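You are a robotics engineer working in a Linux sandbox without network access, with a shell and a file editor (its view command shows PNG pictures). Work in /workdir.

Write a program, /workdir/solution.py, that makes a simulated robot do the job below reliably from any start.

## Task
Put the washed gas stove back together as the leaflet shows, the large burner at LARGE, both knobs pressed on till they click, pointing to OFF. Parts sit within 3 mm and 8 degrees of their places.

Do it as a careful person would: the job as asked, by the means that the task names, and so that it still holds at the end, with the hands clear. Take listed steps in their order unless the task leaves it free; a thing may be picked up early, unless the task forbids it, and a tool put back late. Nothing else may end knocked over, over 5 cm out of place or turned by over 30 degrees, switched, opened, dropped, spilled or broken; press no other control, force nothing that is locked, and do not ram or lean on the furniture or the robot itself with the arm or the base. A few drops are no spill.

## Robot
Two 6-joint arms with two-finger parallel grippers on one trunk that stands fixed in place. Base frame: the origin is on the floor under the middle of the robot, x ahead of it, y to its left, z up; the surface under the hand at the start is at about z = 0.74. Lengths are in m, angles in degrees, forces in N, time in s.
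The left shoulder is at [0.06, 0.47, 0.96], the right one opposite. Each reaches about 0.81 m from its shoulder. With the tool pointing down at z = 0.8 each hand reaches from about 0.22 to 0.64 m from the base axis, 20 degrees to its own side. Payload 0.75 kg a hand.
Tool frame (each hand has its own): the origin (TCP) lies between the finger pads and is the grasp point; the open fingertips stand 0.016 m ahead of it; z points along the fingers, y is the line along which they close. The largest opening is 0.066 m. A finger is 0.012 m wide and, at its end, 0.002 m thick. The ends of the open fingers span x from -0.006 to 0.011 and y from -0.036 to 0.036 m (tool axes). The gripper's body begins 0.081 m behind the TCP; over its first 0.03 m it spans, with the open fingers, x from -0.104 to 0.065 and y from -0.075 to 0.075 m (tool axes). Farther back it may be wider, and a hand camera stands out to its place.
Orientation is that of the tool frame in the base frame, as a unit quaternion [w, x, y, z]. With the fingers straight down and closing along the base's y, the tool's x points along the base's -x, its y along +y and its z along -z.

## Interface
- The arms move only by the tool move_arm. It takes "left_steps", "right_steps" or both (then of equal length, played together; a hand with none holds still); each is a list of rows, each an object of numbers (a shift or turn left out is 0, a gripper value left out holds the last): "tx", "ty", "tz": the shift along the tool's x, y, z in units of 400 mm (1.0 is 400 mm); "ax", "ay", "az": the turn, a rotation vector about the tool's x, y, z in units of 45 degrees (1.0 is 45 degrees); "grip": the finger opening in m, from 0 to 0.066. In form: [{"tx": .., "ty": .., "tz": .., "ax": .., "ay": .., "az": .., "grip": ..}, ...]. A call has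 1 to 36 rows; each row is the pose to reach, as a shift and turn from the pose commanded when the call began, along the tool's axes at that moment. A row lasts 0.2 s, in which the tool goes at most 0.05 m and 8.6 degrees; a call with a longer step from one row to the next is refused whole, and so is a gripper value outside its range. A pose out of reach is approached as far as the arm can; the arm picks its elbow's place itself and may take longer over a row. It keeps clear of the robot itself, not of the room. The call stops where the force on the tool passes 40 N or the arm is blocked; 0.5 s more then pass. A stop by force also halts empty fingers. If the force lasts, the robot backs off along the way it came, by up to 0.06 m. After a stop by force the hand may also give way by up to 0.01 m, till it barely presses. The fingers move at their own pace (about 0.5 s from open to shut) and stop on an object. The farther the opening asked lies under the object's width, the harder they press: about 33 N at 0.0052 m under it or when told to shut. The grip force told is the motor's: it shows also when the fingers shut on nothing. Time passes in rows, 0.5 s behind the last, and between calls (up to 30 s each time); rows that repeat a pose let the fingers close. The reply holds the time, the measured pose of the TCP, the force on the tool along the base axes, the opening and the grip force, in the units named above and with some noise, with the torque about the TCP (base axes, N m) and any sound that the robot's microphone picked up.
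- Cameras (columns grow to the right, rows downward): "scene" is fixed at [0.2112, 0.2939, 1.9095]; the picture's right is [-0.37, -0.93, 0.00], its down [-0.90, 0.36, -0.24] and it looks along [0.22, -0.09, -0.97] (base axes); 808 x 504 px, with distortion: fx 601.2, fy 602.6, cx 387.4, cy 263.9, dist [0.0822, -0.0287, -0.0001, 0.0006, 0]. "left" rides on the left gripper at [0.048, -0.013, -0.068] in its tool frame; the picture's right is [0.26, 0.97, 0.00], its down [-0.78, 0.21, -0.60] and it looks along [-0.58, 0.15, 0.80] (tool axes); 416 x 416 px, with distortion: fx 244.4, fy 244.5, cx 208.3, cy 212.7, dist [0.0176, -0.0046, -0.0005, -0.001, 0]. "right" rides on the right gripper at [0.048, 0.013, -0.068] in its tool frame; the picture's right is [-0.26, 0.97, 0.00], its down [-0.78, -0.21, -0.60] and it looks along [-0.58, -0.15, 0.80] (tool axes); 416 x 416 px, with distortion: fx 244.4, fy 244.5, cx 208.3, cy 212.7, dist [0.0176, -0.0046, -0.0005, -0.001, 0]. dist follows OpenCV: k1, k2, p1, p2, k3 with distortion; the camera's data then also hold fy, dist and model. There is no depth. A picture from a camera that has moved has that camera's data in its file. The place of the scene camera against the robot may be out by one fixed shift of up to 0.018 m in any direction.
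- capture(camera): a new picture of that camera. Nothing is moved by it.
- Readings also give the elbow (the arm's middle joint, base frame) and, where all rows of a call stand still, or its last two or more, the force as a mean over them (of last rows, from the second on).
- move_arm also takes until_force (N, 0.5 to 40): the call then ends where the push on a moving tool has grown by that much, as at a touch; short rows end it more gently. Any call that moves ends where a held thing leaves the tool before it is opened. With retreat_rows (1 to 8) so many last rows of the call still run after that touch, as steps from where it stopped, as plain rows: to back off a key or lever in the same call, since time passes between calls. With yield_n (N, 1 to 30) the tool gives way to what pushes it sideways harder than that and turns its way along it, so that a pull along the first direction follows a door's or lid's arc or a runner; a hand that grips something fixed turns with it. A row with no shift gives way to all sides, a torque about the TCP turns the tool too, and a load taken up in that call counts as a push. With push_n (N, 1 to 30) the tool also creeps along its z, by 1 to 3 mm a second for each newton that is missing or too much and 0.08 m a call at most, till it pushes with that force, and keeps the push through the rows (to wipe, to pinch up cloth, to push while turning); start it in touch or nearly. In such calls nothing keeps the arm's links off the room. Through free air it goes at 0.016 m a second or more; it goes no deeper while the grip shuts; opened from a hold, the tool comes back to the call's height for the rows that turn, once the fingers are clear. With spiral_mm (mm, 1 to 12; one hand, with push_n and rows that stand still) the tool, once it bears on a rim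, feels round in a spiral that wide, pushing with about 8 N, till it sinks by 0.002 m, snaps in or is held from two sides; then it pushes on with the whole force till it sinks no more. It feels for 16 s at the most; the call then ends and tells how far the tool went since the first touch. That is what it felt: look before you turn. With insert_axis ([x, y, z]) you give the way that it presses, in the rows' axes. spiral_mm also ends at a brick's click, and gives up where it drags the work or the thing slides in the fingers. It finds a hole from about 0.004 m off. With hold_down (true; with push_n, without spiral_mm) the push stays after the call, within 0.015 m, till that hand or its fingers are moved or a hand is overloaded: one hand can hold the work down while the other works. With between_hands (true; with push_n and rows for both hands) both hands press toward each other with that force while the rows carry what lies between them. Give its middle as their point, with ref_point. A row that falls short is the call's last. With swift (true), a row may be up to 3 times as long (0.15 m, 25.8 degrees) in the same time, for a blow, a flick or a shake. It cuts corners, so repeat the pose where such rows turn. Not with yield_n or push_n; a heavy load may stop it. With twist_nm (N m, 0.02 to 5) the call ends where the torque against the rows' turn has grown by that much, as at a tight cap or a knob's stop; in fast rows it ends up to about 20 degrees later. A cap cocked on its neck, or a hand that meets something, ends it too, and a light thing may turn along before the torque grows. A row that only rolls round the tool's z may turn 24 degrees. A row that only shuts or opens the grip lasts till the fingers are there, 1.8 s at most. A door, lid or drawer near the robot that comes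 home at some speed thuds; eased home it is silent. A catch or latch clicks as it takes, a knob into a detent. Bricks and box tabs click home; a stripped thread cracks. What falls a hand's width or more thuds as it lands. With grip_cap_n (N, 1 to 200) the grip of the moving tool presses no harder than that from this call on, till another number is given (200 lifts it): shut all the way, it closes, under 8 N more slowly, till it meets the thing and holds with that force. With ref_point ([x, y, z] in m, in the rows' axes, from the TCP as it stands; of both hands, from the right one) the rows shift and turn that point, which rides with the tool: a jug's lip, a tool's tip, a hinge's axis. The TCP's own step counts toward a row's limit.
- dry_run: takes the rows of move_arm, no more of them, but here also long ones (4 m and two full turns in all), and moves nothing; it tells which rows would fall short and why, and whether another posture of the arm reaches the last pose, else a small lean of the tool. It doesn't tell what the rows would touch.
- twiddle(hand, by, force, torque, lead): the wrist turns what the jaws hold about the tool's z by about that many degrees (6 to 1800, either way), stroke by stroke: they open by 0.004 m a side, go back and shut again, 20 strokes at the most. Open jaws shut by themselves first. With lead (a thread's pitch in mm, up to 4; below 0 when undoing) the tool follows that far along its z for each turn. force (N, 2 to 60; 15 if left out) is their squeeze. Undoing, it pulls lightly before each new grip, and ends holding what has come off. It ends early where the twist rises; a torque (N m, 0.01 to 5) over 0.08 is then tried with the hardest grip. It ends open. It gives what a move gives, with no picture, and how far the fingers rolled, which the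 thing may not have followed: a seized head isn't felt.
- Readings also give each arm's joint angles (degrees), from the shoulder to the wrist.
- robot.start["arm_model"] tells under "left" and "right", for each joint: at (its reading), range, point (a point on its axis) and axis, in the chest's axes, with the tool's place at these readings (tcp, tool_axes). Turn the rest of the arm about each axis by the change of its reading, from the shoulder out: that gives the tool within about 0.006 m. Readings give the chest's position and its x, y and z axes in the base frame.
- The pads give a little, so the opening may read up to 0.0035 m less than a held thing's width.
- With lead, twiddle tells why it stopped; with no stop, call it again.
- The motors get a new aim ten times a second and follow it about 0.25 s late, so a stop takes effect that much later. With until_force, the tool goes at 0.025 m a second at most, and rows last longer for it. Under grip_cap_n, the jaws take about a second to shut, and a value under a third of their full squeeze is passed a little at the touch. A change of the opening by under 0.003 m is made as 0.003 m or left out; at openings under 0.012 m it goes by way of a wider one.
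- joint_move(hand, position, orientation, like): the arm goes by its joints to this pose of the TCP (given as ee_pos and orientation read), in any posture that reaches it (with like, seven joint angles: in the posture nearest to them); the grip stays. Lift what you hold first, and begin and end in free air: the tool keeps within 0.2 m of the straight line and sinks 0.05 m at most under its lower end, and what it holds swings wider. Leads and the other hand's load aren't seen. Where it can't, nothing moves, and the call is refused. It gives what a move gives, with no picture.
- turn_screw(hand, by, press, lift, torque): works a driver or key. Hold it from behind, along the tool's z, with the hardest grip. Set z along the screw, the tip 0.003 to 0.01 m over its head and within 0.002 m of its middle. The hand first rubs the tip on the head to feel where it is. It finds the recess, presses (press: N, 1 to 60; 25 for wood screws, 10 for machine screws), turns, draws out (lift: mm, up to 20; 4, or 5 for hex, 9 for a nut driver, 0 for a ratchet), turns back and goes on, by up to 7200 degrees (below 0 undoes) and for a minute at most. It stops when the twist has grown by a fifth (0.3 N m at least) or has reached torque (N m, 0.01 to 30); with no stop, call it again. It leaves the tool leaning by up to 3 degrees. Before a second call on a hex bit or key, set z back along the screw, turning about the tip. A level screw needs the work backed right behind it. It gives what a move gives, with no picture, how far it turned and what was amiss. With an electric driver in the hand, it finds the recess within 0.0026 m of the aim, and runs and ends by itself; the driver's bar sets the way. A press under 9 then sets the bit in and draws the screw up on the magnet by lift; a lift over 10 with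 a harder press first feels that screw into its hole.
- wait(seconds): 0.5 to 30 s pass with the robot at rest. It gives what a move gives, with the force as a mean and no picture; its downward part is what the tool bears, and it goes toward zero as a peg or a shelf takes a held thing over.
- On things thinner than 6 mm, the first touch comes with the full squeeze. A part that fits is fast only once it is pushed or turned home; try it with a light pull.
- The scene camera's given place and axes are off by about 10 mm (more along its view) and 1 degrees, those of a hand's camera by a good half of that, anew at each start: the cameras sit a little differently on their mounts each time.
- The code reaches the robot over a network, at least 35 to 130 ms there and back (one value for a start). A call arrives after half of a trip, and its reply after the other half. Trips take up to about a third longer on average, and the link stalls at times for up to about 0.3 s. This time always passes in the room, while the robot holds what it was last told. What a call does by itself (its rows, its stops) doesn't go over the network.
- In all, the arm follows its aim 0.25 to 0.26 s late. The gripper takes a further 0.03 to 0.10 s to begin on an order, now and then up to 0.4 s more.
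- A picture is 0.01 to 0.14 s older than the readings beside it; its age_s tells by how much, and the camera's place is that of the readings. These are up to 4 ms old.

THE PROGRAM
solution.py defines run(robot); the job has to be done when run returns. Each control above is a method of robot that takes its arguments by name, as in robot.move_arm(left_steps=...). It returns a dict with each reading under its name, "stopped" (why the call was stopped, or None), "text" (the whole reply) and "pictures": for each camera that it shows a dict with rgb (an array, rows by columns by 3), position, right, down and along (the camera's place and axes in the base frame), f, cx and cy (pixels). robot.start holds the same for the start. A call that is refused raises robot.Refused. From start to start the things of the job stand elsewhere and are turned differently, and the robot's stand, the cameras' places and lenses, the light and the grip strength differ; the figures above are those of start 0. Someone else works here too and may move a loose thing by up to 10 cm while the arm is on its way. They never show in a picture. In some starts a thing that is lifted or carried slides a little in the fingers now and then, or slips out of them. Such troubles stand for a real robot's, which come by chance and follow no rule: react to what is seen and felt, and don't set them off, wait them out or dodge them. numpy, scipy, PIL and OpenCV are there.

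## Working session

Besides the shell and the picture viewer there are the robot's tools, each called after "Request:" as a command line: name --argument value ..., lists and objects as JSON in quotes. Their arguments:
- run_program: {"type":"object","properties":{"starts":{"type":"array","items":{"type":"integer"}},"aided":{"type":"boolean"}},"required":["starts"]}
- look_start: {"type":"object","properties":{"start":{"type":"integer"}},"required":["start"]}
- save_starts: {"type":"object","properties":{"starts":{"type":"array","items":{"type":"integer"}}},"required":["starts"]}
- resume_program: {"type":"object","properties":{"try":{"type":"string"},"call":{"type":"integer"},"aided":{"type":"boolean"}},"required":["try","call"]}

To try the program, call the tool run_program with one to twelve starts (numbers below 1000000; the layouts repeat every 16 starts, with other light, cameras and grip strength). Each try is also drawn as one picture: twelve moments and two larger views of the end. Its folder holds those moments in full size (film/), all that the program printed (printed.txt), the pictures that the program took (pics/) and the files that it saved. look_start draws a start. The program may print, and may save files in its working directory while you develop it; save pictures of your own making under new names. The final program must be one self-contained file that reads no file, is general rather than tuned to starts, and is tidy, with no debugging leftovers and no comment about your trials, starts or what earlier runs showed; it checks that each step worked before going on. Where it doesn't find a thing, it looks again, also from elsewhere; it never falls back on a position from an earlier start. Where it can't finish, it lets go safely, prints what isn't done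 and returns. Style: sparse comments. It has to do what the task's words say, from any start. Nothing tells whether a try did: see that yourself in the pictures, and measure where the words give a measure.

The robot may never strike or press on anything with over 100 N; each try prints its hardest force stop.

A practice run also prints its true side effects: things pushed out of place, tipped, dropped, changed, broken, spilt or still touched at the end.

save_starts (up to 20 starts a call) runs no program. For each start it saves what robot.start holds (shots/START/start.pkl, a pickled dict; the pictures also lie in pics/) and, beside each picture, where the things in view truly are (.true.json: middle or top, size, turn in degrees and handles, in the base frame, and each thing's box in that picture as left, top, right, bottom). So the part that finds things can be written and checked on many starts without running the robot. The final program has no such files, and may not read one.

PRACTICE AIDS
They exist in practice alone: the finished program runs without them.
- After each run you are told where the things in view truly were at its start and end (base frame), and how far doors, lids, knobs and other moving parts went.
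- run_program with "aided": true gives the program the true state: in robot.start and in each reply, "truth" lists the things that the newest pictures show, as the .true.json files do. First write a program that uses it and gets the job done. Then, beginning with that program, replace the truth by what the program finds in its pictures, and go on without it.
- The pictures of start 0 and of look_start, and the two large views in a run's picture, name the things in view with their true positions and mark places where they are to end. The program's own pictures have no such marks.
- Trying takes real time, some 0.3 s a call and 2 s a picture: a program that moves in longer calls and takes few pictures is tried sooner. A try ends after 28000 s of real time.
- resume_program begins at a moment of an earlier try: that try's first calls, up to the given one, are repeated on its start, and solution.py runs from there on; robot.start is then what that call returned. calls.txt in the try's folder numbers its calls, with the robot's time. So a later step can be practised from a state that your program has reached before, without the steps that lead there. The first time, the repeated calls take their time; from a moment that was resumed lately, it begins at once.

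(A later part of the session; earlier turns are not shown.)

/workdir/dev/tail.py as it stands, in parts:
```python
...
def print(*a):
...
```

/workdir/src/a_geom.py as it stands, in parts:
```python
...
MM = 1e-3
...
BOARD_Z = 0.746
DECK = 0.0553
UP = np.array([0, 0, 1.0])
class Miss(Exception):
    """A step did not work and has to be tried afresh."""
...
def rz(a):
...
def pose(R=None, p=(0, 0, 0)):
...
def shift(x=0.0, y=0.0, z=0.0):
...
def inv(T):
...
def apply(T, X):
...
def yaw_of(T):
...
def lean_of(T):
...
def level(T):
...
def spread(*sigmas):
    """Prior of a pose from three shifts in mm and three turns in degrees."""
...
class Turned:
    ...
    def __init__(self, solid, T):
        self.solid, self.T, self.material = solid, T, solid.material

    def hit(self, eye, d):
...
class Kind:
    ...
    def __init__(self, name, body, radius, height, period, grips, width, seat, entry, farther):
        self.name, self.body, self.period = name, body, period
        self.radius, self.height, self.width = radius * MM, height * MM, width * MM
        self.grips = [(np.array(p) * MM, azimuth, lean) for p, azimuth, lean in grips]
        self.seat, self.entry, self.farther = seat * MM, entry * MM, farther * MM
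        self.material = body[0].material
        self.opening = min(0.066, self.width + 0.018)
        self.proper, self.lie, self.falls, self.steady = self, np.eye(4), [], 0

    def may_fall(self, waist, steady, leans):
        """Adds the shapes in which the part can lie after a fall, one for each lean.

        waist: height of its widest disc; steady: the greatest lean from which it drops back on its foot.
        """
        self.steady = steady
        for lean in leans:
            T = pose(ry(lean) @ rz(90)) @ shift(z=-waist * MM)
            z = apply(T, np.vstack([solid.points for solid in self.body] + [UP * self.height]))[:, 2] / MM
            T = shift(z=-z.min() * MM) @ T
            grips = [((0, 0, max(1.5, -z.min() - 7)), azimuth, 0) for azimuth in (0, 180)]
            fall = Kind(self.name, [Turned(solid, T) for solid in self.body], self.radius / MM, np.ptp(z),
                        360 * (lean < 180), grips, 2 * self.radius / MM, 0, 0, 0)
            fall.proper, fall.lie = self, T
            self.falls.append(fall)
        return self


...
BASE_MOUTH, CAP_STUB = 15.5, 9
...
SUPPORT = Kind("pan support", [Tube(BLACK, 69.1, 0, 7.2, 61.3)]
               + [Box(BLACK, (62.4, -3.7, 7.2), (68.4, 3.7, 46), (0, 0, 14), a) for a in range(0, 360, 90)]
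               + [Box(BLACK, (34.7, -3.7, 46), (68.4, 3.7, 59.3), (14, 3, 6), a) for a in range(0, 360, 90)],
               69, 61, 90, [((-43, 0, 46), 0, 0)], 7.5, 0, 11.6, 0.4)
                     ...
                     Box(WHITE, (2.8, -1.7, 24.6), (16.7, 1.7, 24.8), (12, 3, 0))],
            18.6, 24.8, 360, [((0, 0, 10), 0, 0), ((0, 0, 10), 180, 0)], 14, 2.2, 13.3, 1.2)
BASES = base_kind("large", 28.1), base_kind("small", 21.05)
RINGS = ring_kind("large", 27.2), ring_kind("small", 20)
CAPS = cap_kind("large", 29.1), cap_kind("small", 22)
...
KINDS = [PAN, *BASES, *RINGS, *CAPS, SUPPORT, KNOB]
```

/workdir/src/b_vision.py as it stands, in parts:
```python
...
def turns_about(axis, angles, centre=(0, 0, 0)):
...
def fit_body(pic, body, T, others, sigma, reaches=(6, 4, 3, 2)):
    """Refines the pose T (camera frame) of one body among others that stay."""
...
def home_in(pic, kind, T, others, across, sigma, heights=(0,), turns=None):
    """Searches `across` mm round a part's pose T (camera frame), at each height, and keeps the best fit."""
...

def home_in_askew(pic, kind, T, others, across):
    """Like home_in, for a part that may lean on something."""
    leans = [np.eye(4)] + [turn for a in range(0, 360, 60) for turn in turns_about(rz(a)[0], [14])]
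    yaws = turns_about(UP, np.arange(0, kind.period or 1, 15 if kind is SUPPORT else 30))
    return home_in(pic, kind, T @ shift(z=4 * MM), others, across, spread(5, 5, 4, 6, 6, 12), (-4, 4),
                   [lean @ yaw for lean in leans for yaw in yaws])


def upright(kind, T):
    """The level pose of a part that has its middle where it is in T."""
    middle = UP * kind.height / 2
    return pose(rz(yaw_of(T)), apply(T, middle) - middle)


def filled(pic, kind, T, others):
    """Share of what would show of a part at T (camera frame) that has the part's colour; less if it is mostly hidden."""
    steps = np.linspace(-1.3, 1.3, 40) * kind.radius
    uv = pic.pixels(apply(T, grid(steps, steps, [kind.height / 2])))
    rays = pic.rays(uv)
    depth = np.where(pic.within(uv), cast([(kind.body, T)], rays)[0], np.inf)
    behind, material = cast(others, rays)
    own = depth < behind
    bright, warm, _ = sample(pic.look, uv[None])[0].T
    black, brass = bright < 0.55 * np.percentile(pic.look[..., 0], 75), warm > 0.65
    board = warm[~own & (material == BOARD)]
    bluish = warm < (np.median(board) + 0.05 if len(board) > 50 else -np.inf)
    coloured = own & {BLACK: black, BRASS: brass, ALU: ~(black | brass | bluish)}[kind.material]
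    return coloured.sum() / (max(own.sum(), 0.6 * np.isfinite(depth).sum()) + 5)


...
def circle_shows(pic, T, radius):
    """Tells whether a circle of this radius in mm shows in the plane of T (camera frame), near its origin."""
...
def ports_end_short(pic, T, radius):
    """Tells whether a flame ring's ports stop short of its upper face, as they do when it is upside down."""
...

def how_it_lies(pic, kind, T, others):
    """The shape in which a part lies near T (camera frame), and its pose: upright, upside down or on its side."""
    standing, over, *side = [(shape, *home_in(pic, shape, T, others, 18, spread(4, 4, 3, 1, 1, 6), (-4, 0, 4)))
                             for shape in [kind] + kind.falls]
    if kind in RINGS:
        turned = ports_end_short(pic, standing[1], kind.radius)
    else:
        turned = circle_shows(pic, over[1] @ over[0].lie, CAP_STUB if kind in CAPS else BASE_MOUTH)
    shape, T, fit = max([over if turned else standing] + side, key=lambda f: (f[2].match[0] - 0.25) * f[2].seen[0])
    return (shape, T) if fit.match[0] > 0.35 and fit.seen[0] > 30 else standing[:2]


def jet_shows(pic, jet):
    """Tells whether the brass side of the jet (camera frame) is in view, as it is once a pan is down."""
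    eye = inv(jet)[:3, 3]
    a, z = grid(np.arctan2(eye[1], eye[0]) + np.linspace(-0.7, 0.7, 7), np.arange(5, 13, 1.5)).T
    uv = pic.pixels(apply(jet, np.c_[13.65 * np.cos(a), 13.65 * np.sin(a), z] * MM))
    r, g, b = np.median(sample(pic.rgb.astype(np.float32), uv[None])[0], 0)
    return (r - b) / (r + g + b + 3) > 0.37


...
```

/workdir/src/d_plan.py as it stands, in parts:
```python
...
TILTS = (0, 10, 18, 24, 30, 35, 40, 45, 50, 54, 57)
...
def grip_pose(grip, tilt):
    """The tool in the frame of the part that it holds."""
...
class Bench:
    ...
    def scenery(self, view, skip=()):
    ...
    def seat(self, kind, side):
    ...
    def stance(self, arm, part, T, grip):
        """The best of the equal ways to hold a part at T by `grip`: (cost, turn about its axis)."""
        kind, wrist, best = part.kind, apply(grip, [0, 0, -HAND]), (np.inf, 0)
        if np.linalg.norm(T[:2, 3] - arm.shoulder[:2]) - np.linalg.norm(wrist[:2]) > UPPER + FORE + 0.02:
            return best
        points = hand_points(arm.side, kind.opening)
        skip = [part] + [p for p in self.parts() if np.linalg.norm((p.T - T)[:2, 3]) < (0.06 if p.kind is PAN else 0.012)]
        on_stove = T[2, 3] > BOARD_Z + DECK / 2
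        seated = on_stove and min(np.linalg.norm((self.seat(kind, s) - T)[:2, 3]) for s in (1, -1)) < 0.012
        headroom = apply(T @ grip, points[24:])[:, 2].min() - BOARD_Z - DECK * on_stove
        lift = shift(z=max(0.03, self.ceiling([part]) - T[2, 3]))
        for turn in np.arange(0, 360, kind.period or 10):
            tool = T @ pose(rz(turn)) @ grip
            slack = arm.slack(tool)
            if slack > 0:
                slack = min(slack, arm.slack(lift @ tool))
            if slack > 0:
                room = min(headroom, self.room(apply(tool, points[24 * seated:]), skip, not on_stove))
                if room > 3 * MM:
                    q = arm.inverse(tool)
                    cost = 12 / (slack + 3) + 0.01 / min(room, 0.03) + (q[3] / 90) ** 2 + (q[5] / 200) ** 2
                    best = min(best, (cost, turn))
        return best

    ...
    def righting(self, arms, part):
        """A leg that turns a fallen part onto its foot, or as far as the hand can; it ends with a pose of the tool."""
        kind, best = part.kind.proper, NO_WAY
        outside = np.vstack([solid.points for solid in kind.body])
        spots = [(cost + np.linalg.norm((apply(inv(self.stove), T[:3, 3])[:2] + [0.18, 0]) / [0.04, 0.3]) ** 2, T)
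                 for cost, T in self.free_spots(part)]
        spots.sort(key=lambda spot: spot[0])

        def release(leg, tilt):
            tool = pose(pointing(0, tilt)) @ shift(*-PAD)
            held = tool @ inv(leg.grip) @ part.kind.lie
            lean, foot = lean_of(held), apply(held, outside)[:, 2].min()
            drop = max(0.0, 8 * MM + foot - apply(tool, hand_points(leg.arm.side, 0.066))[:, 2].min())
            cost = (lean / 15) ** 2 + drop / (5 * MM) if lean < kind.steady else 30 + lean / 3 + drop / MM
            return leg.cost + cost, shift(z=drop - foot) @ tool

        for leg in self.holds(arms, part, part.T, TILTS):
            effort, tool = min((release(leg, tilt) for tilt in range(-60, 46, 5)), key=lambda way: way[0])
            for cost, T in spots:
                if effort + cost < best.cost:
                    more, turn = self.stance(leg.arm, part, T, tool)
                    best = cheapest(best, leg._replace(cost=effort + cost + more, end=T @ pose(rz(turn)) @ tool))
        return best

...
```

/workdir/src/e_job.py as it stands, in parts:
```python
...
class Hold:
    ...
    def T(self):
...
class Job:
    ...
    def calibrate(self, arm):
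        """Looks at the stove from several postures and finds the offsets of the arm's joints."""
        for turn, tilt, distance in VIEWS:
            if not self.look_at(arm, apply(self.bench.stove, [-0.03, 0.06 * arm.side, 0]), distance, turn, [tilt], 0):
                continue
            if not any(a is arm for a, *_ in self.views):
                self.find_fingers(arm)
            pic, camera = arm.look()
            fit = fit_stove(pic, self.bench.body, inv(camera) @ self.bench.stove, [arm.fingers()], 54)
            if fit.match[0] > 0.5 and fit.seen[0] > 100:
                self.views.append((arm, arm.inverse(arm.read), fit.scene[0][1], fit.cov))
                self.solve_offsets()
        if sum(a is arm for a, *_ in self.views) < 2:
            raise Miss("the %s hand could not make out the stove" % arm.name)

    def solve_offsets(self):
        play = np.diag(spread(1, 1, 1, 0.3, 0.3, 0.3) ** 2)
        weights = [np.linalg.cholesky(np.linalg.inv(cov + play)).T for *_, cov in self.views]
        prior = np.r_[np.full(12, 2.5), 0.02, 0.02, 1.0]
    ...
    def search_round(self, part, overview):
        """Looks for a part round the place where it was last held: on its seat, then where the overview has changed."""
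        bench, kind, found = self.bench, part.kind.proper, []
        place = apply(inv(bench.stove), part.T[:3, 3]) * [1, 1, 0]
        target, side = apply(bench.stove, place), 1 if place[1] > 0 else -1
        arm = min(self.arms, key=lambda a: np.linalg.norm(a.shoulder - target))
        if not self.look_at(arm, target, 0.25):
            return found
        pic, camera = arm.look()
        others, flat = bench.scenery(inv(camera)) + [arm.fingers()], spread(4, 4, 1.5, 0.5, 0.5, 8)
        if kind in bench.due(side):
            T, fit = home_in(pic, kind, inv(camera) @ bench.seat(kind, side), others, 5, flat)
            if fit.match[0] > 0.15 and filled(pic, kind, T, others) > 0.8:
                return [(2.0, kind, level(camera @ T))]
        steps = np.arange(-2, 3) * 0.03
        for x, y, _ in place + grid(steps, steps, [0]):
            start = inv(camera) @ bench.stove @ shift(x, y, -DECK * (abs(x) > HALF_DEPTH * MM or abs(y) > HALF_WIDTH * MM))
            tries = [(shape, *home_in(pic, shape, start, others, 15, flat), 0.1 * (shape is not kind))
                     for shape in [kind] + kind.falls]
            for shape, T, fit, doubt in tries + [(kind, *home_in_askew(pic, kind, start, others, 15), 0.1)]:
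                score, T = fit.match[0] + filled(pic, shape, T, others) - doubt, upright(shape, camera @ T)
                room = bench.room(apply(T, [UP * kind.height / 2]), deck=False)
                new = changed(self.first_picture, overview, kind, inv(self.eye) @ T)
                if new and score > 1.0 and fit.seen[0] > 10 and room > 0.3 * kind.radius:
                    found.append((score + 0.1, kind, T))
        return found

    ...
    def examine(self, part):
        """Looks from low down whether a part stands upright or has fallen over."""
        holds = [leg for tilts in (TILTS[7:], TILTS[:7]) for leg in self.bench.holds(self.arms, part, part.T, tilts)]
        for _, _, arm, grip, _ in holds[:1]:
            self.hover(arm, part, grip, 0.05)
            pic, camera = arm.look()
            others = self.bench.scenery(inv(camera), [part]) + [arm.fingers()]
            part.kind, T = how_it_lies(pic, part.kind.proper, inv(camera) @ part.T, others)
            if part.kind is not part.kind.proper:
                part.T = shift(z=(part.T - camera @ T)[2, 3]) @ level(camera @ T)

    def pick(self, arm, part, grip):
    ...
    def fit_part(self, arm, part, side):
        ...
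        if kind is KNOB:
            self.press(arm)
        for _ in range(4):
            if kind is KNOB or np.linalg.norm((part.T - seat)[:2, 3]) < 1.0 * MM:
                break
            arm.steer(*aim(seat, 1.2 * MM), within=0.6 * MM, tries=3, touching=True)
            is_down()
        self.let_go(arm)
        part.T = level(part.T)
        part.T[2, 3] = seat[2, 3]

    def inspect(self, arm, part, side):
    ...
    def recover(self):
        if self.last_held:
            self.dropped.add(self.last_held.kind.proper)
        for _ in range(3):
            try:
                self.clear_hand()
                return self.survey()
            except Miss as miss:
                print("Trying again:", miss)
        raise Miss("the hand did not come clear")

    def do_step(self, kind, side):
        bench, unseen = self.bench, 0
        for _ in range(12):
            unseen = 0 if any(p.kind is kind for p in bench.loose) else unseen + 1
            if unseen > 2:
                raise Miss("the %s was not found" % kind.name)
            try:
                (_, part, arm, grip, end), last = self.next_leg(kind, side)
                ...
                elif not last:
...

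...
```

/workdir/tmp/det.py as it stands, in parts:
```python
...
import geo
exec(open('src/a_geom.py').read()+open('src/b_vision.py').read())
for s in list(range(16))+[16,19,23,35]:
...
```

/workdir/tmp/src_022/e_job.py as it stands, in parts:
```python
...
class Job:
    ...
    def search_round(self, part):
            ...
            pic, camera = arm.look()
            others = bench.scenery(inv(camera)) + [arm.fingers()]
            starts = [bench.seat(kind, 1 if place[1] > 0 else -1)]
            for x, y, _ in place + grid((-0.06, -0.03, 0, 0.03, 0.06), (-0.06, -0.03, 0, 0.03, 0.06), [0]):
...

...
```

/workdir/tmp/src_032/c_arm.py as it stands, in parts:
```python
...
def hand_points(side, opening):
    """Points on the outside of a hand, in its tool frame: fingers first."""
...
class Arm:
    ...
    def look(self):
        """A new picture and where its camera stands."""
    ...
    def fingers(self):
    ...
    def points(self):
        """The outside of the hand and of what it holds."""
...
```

```bash
cd /workdir && cp -r src tmp/src_034 && python3 - <<'E'
def sub(p,pairs):
    s=open(p).read()
    for a,b in pairs:
        assert s.count(a)==1,(p,a,s.count(a))
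        s=s.replace(a,b)
    open(p,'w').write(s)
sub('src/a_geom.py',[
('''        self.solid, self.T, self.material = solid, T, solid.material
''','''        self.solid, self.T, self.material, self.points = solid, T, solid.material, apply(T, solid.points)
'''),
('''        self.proper, self.lie, self.falls, self.steady = self, np.eye(4), [], 0

''','''        self.outside = np.vstack([solid.points for solid in body] + [UP * self.height])
        self.proper, self.lie, self.falls, self.steady = self, np.eye(4), [], 0

    def foot(self, T):
        return apply(T, self.outside)[:, 2].min()

    def upright(self, T):
        """The level pose that has the part's middle where it is in T."""
        middle = UP * self.height / 2
        return pose(rz(yaw_of(T)), apply(T, middle) - middle)

    def grounded(self, T):
        """The level pose on the ground that a part touches while it leans as in T."""
        return shift(z=self.foot(T) - self.foot(self.upright(T))) @ self.upright(T)

'''),
('''            z = apply(T, np.vstack([solid.points for solid in self.body] + [UP * self.height]))[:, 2] / MM
''','''            z = apply(T, self.outside)[:, 2] / MM
'''),
('''360 * (lean < 180), grips''','''360 if lean < 180 else self.period, grips'''),
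('''[((0, 0, 10), 0, 0), ((0, 0, 10), 180, 0)], 14, 2.2, 13.3, 1.2)
''','''[((0, 0, 10), 0, 0), ((0, 0, 10), 180, 0)], 14, 2.2, 13.3, 1.2).may_fall(3, 55, [180, 122])
'''),
])
s=open('src/b_vision.py').read()
a=s.index('def home_in_askew('); b=s.index('def filled(')
s=s[:a]+'''def home_in_askew(pic, kind, T, others, across):
    """Like home_in, for a part that leans on something, with one side on the ground at T."""
    sigma = spread(5, 5, 4, 6, 6, 12 if kind.period else 0)
    yaws = turns_about(UP, np.arange(0, kind.period or 1, 15 if kind is SUPPORT else 30))
    leans = [turn for a in range(0, 360, 60) for turn in turns_about(rz(a)[0], [10] if kind.radius > 0.04 else [13, 32])]
    fits = [home_in(pic, kind, T, others, across, sigma, turns=[shift(z=-kind.foot(lean)) @ lean @ yaw for yaw in yaws])
            for lean in leans]
    return fit_body(pic, kind.body, max(fits, key=lambda f: f[1].match[0] * min(f[1].seen[0], 40))[0], others, sigma)


def home_in_anyhow(pic, kind, T, others, across, heights=(-4, 0, 4)):
    """The level fit of a part, or the leaning one where that is clearly better."""
    flat = home_in(pic, kind, T, others, across, spread(4, 4, 3, 1, 1, 6), heights)
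    if flat[1].match[0] > 0.85 or 0 < lean_of(kind.lie) < 179:
        return flat
    askew = home_in_askew(pic, kind, T, others, across)
    return askew if askew[1].match[0] > flat[1].match[0] + 0.09 and askew[1].seen[0] > 0.6 * flat[1].seen[0] else flat


'''+s[b:]
a=s.index('def how_it_lies('); b=s.index('def jet_shows(')
s=s[:a]+'''def how_it_lies(pic, kind, T, others):
    """The shape in which a part lies on the ground near T (camera frame), and its pose."""
    ways = [(shape, *home_in_anyhow(pic, shape, T, others, 18)) for shape in [kind] + kind.falls]
    # The outline hardly tells a round part from its upside-down shape; its details do.
    if kind in RINGS:
        del ways[0 if ports_end_short(pic, ways[0][1], kind.radius) else 1]
    elif kind in BASES + CAPS:
        del ways[0 if circle_shows(pic, ways[1][1] @ ways[1][0].lie, CAP_STUB if kind in CAPS else BASE_MOUTH) else 1]
    shape, found, fit = max(ways, key=lambda f: (f[2].match[0] - 0.25) * f[2].seen[0])
    return (shape, found) if fit.match[0] > 0.3 and fit.seen[0] > 30 else (kind, T)


'''+s[b:]
open('src/b_vision.py','w').write(s)
sub('src/d_plan.py',[
('''        headroom = apply(T @ grip, points[24:])[:, 2].min() - BOARD_Z - DECK * on_stove
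        lift = shift''','''        foot, lift = kind.foot(T), shift'''),
('''                room = min(headroom, self.room(apply(tool, points[24 * seated:]), skip, not on_stove))
                if room > 3 * MM:
''','''                X = apply(tool, points)
                room = min(X[24:, 2].min() - BOARD_Z - DECK * on_stove, self.room(X[24 * seated:], skip, not on_stove))
                if room > 3 * MM and X[:24, 2].min() > foot - TIP_SLACK:
'''),
('''        outside = np.vstack([solid.points for solid in kind.body])
''',''),
('''lean_of(held), apply(held, outside)[:, 2].min()''','''lean_of(held), kind.foot(held)'''),
])
E
python3 - <<'E'
import sys; sys.path.insert(0,'/workdir/dev')
from off import *
for k in KINDS:
    for s in [k]+k.falls:
        print(s.name,round(lean_of(s.lie)),'foot %.1f'%(s.foot(np.eye(4))*1e3),np.array([min(apply(grip_pose(g,t),hand_points(1,s.opening))[:24,2].min() for g in s.grips) for t in TILTS])*1e3)
E
```

```text
drip pan 0 foot 0.0 [0.15 0.45 0.68 0.85 1.01 1.13 1.25 1.36 1.46 1.54 1.59]
large burner base 0 foot 0.0 [13.5  13.8  14.03 14.19 14.35 14.48 14.59 14.7  14.8  14.88 14.93]
large burner base 180 foot 0.1 [2.   2.3  2.53 2.69 2.85 2.98 3.09 3.2  3.3  3.38 3.43]
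large burner base 64 foot 0.0 [19.65 19.95 20.18 20.34 20.5  20.63 20.75 20.86 20.96 21.03 21.08]
small burner base 0 foot 0.0 [13.5  13.8  14.03 14.19 14.35 14.48 14.59 14.7  14.8  14.88 14.93]
small burner base 180 foot 0.1 [2.   2.3  2.53 2.69 2.85 2.98 3.09 3.2  3.3  3.38 3.43]
small burner base 85 foot 0.0 [14.24 14.54 14.77 14.93 15.09 15.22 15.34 15.45 15.55 15.62 15.67]
large flame ring 0 foot 0.0 [3.   3.3  3.53 3.69 3.85 3.98 4.09 4.2  4.3  4.38 4.43]
large flame ring 180 foot 0.0 [1.5  1.8  2.03 2.19 2.35 2.48 2.59 2.7  2.8  2.88 2.93]
large flame ring 90 foot 0.0 [20.19 20.49 20.72 20.88 21.04 21.17 21.28 21.39 21.49 21.57 21.62]
small flame ring 0 foot 0.0 [3.   3.3  3.53 3.69 3.85 3.98 4.09 4.2  4.3  4.38 4.43]
small flame ring 180 foot 0.0 [1.5  1.8  2.03 2.19 2.35 2.48 2.59 2.7  2.8  2.88 2.93]
small flame ring 90 foot 0.0 [12.99 13.28 13.51 13.68 13.84 13.96 14.08 14.19 14.29 14.36 14.41]
large burner cap 0 foot 0.0 [5.   5.3  5.53 5.69 5.85 5.98 6.09 6.2  6.3  6.38 6.43]
large burner cap 180 foot 2.6 [1.5  1.8  2.03 2.19 2.35 2.48 2.59 2.7  2.8  2.88 2.93]
small burner cap 0 foot 0.0 [5.   5.3  5.53 5.69 5.85 5.98 6.09 6.2  6.3  6.38 6.43]
small burner cap 180 foot 2.6 [1.5  1.8  2.03 2.19 2.35 2.48 2.59 2.7  2.8  2.88 2.93]
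pan support 0 foot 0.0 [46.   46.3  46.53 46.69 46.85 46.98 47.09 47.2  47.3  47.38 47.43]
knob 0 foot 0.0 [10.   10.3  10.53 10.69 10.85 10.98 11.09 11.2  11.3  11.38 11.43]
knob 180 foot 0.0 [14.8  15.1  15.33 15.49 15.65 15.78 15.89 16.   16.1  16.18 16.23]
knob 122 foot 0.0 [10.34 10.64 10.87 11.03 11.19 11.32 11.43 11.54 11.64 11.72 11.77]
```

```bash
cd /workdir && cat > tmp/ed.py <<'E'
def sub(p,pairs):
    s=open(p).read()
    for a,b in pairs:
        assert s.count(a)==1,(p,a,s.count(a))
        s=s.replace(a,b)
    open(p,'w').write(s)
E
python3 - <<'E'
import sys; sys.path.insert(0,'tmp')
from ed import sub
sub('src/d_plan.py',[('foot - TIP_SLACK','foot - 1.5 * MM')])
sub('src/b_vision.py',[('''    """The level fit of a part, or the leaning one where that is clearly better."""''','''    """The level fit of a part or, unless it lies on its side, the leaning one where that is clearly better."""''')])
sub('src/e_job.py',[
('''            T, fit = home_in(pic, kind, inv(camera) @ bench.seat(kind, side), others, 5, flat)
            if fit.match[0] > 0.15 and filled(pic, kind, T, others) > 0.8:
                return [(2.0, kind, level(camera @ T))]
''','''            T, fit = home_in_anyhow(pic, kind, inv(camera) @ bench.seat(kind, side), others, kind.radius / MM / 5, (0,))
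            if fit.match[0] > 0.15 and filled(pic, kind, T, others) > 0.8:
                return [(2.0, kind, kind.grounded(camera @ T))]
'''),
('''        others, flat = bench.scenery(inv(camera)) + [arm.fingers()], spread(4, 4, 1.5, 0.5, 0.5, 8)
''','''        others = bench.scenery(inv(camera)) + [arm.fingers()]
'''),
('''            tries = [(shape, *home_in(pic, shape, start, others, 15, flat), 0.1 * (shape is not kind))
                     for shape in [kind] + kind.falls]
            for shape, T, fit, doubt in tries + [(kind, *home_in_askew(pic, kind, start, others, 15), 0.1)]:
                score, T = fit.match[0] + filled(pic, shape, T, others) - doubt, upright(shape, camera @ T)
''','''            tries = [(shape, *home_in(pic, shape, start, others, 15, spread(4, 4, 1.5, 0.5, 0.5, 8)),
                      0.1 * (shape is not kind)) for shape in [kind] + kind.falls]
            for shape, T, fit, doubt in tries + [(kind, *home_in_askew(pic, kind, start, others, 15), 0.1)]:
                score, T = fit.match[0] + filled(pic, shape, T, others) - doubt, shape.grounded(camera @ T)
'''),
('''        pic, camera = arm.look()
        others = self.bench.scenery(inv(camera), [part]) + [arm.fingers()]
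        turns = turns_about(UP, np.arange(-20, 21, 10) if part.kind.period and across > 8 else (0,))
        T, fit = home_in(pic, part.kind, inv(camera) @ part.T, others, across, spread(4, 4, 3, 1, 1, 6),
                         (-4, 0, 4) if across > 8 else (-2.5, 0, 2.5), turns)
        if fit.match[0] < 0.25 and (fit.match[0] < 0.15 or filled(pic, part.kind, T, others) < 0.93):
            T, fit = home_in_askew(pic, part.kind, inv(camera) @ part.T, others, across)
            if fit.match[0] < 0.4 and (fit.match[0] < 0.25 or filled(pic, part.kind, T, others) < 0.85):
                raise Miss("the %s is not where it was" % part.kind.name)
        seen = upright(part.kind, camera @ T)
''','''        (pic, camera), kind, leans = arm.look(), part.kind, lean_of(part.T) > 1
        others = self.bench.scenery(inv(camera), [part]) + [arm.fingers()]
        turns = turns_about(UP, np.arange(-20, 21, 10) if kind.period and across > 8 else (0,))
        T, fit = home_in(pic, kind, inv(camera) @ part.T, others, across, spread(4, 4, 3, 1 + 3 * leans, 1 + 3 * leans, 6),
                         (-4, 0, 4) if across > 8 else (-2.5, 0, 2.5), turns)
        if fit.match[0] < 0.25 and (fit.match[0] < 0.15 or filled(pic, kind, T, others) < 0.93):
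            T, fit = home_in_askew(pic, kind, inv(camera) @ kind.grounded(part.T), others, across)
            if fit.match[0] < 0.4 and (fit.match[0] < 0.25 or filled(pic, kind, T, others) < 0.85):
                raise Miss("the %s is not where it was" % kind.name)
        seen = camera @ T if leans else kind.upright(camera @ T)
'''),
('''        """Looks from low down whether a part stands upright or has fallen over."""''','''        """Looks from low down whether a part stands upright, leans on something or has fallen over."""'''),
('''            if part.kind is not part.kind.proper:
                part.T = shift(z=(part.T - camera @ T)[2, 3]) @ level(camera @ T)
''','''            seen = camera @ T
            part.T = seen if lean_of(seen) > 5 else shift(z=(part.T - seen)[2, 3]) @ level(seen)
'''),
('''        part.T = level(part.T)
        if kind.falls and kind in self.dropped:
''','''        part.T = part.kind.grounded(part.T)
        if kind in self.dropped:
'''),
('''        for _ in range(12):
            unseen''','''        for attempt in range(12):
            unseen'''),
('''                print("Trying again:", miss)
                self.recover()
''','''                print("Trying again:", miss)
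                if attempt > 1:
                    self.dropped.add(kind)
                self.recover()
'''),
])
E
grep -n "upright(" src/*.py; grep -n "ports_end_short\|def how_it" dev/*.py tmp/u5.py; cat tmp/u5.py
```

```text
src/a_geom.py:267:    def upright(self, T):
src/a_geom.py:274:        return shift(z=self.foot(T) - self.foot(self.upright(T))) @ self.upright(T)
src/e_job.py:233:        seen = camera @ T if leans else kind.upright(camera @ T)
src/e_job.py:440:    def set_upright(self, arm, part, tool):
src/e_job.py:506:                    self.set_upright(arm, part, end)
exec(open('/workdir/tmp/exl.py').read())
S=pickle.load(open('/workdir/tmp/lies.pkl','rb'))
import collections; R=collections.Counter()
for e in S:
    if e['k']==1 and 'ring' not in e['name']: continue
    if e['meant']==0 and e['call']%2: continue
    kind=BY[e['name']]; pic=Picture(e['data'])
    shape,T=how_it_lies(pic,kind,e['T'],others_of(e)); got=([kind]+kind.falls).index(shape)
    R[e['name'].split()[-1],e['k'],e['meant'],got]+=1
    if got!=e['meant']: print(e['run'],e['call'],e['name'],e['k'],e['meant'],got)
print(sorted(R.items()))
```

```bash
cd /workdir; ls; wc -l src/*.py; cat dev/build.sh; ls tmp | head -100; ls runs | tail -20
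```

```text
__pycache__
dev
pics
runs
shots
solution.py
src
start0
tmp
  335 src/a_geom.py
  375 src/b_vision.py
  263 src/c_arm.py
  185 src/d_plan.py
  546 src/e_job.py
 1704 total
#!/bin/bash
# build.sh [dev|final] [extra.py]
cd /workdir
out=solution.py; : > $out
for f in src/*.py $2; do [ -s $out ] && printf '\n\n' >> $out; cat $f >> $out; done
[ "$1" = dev ] && cat dev/tail.py >> $out
python3 -m py_compile $out && wc -l $out
a.png
an1.py
askew.pkl
b.png
bias.py
bias3.py
bias4.py
cal.py
cal2.py
cal3.py
cal4.pkl
cal4b.pkl
collect.py
det.py
drop.py
drop2.py
drop3.py
ed.py
exl.py
exp1.py
exp2.py
exp3.py
exp4.py
exp5.py
final_026.py
fing.py
fr.py
fs.py
g.npy
jet.py
l3.py
l3b.py
lies.pkl
m.py
m0.png
m1.png
m2.png
m3.png
mnt.py
mnt2.py
neg.txt
o0
o1
p.py
parts.py
pl.py
q.py
q2.py
r1.py
rest.py
s10.py
s11.py
s12.py
s13.py
s14.py
s15.py
s16.py
s17.py
s9.py
search.pkl
src_019
src_022
src_025
src_026
src_032
src_034
src_old
srch.py
srch2.py
t.py
t1.py
t2.py
t3.py
t4.py
t5.py
t6.py
tip1.py
tip2.py
tip3.py
tip4.py
tr.py
truth.txt
u1.py
u2.py
u3.py
u4.py
u5.py
u6.py
views.py
030_start5600
030_start5601
031_start5602
031_start5603
031_start5604
031_start5605
032_start5606
032_start5607
032_start5608
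032_start5609
033_start5610
033_start5611
033_start5612
033_start5613
034_start5614
034_start5615
034_start5616
034_start5617
034_start5618
034_start5619
```

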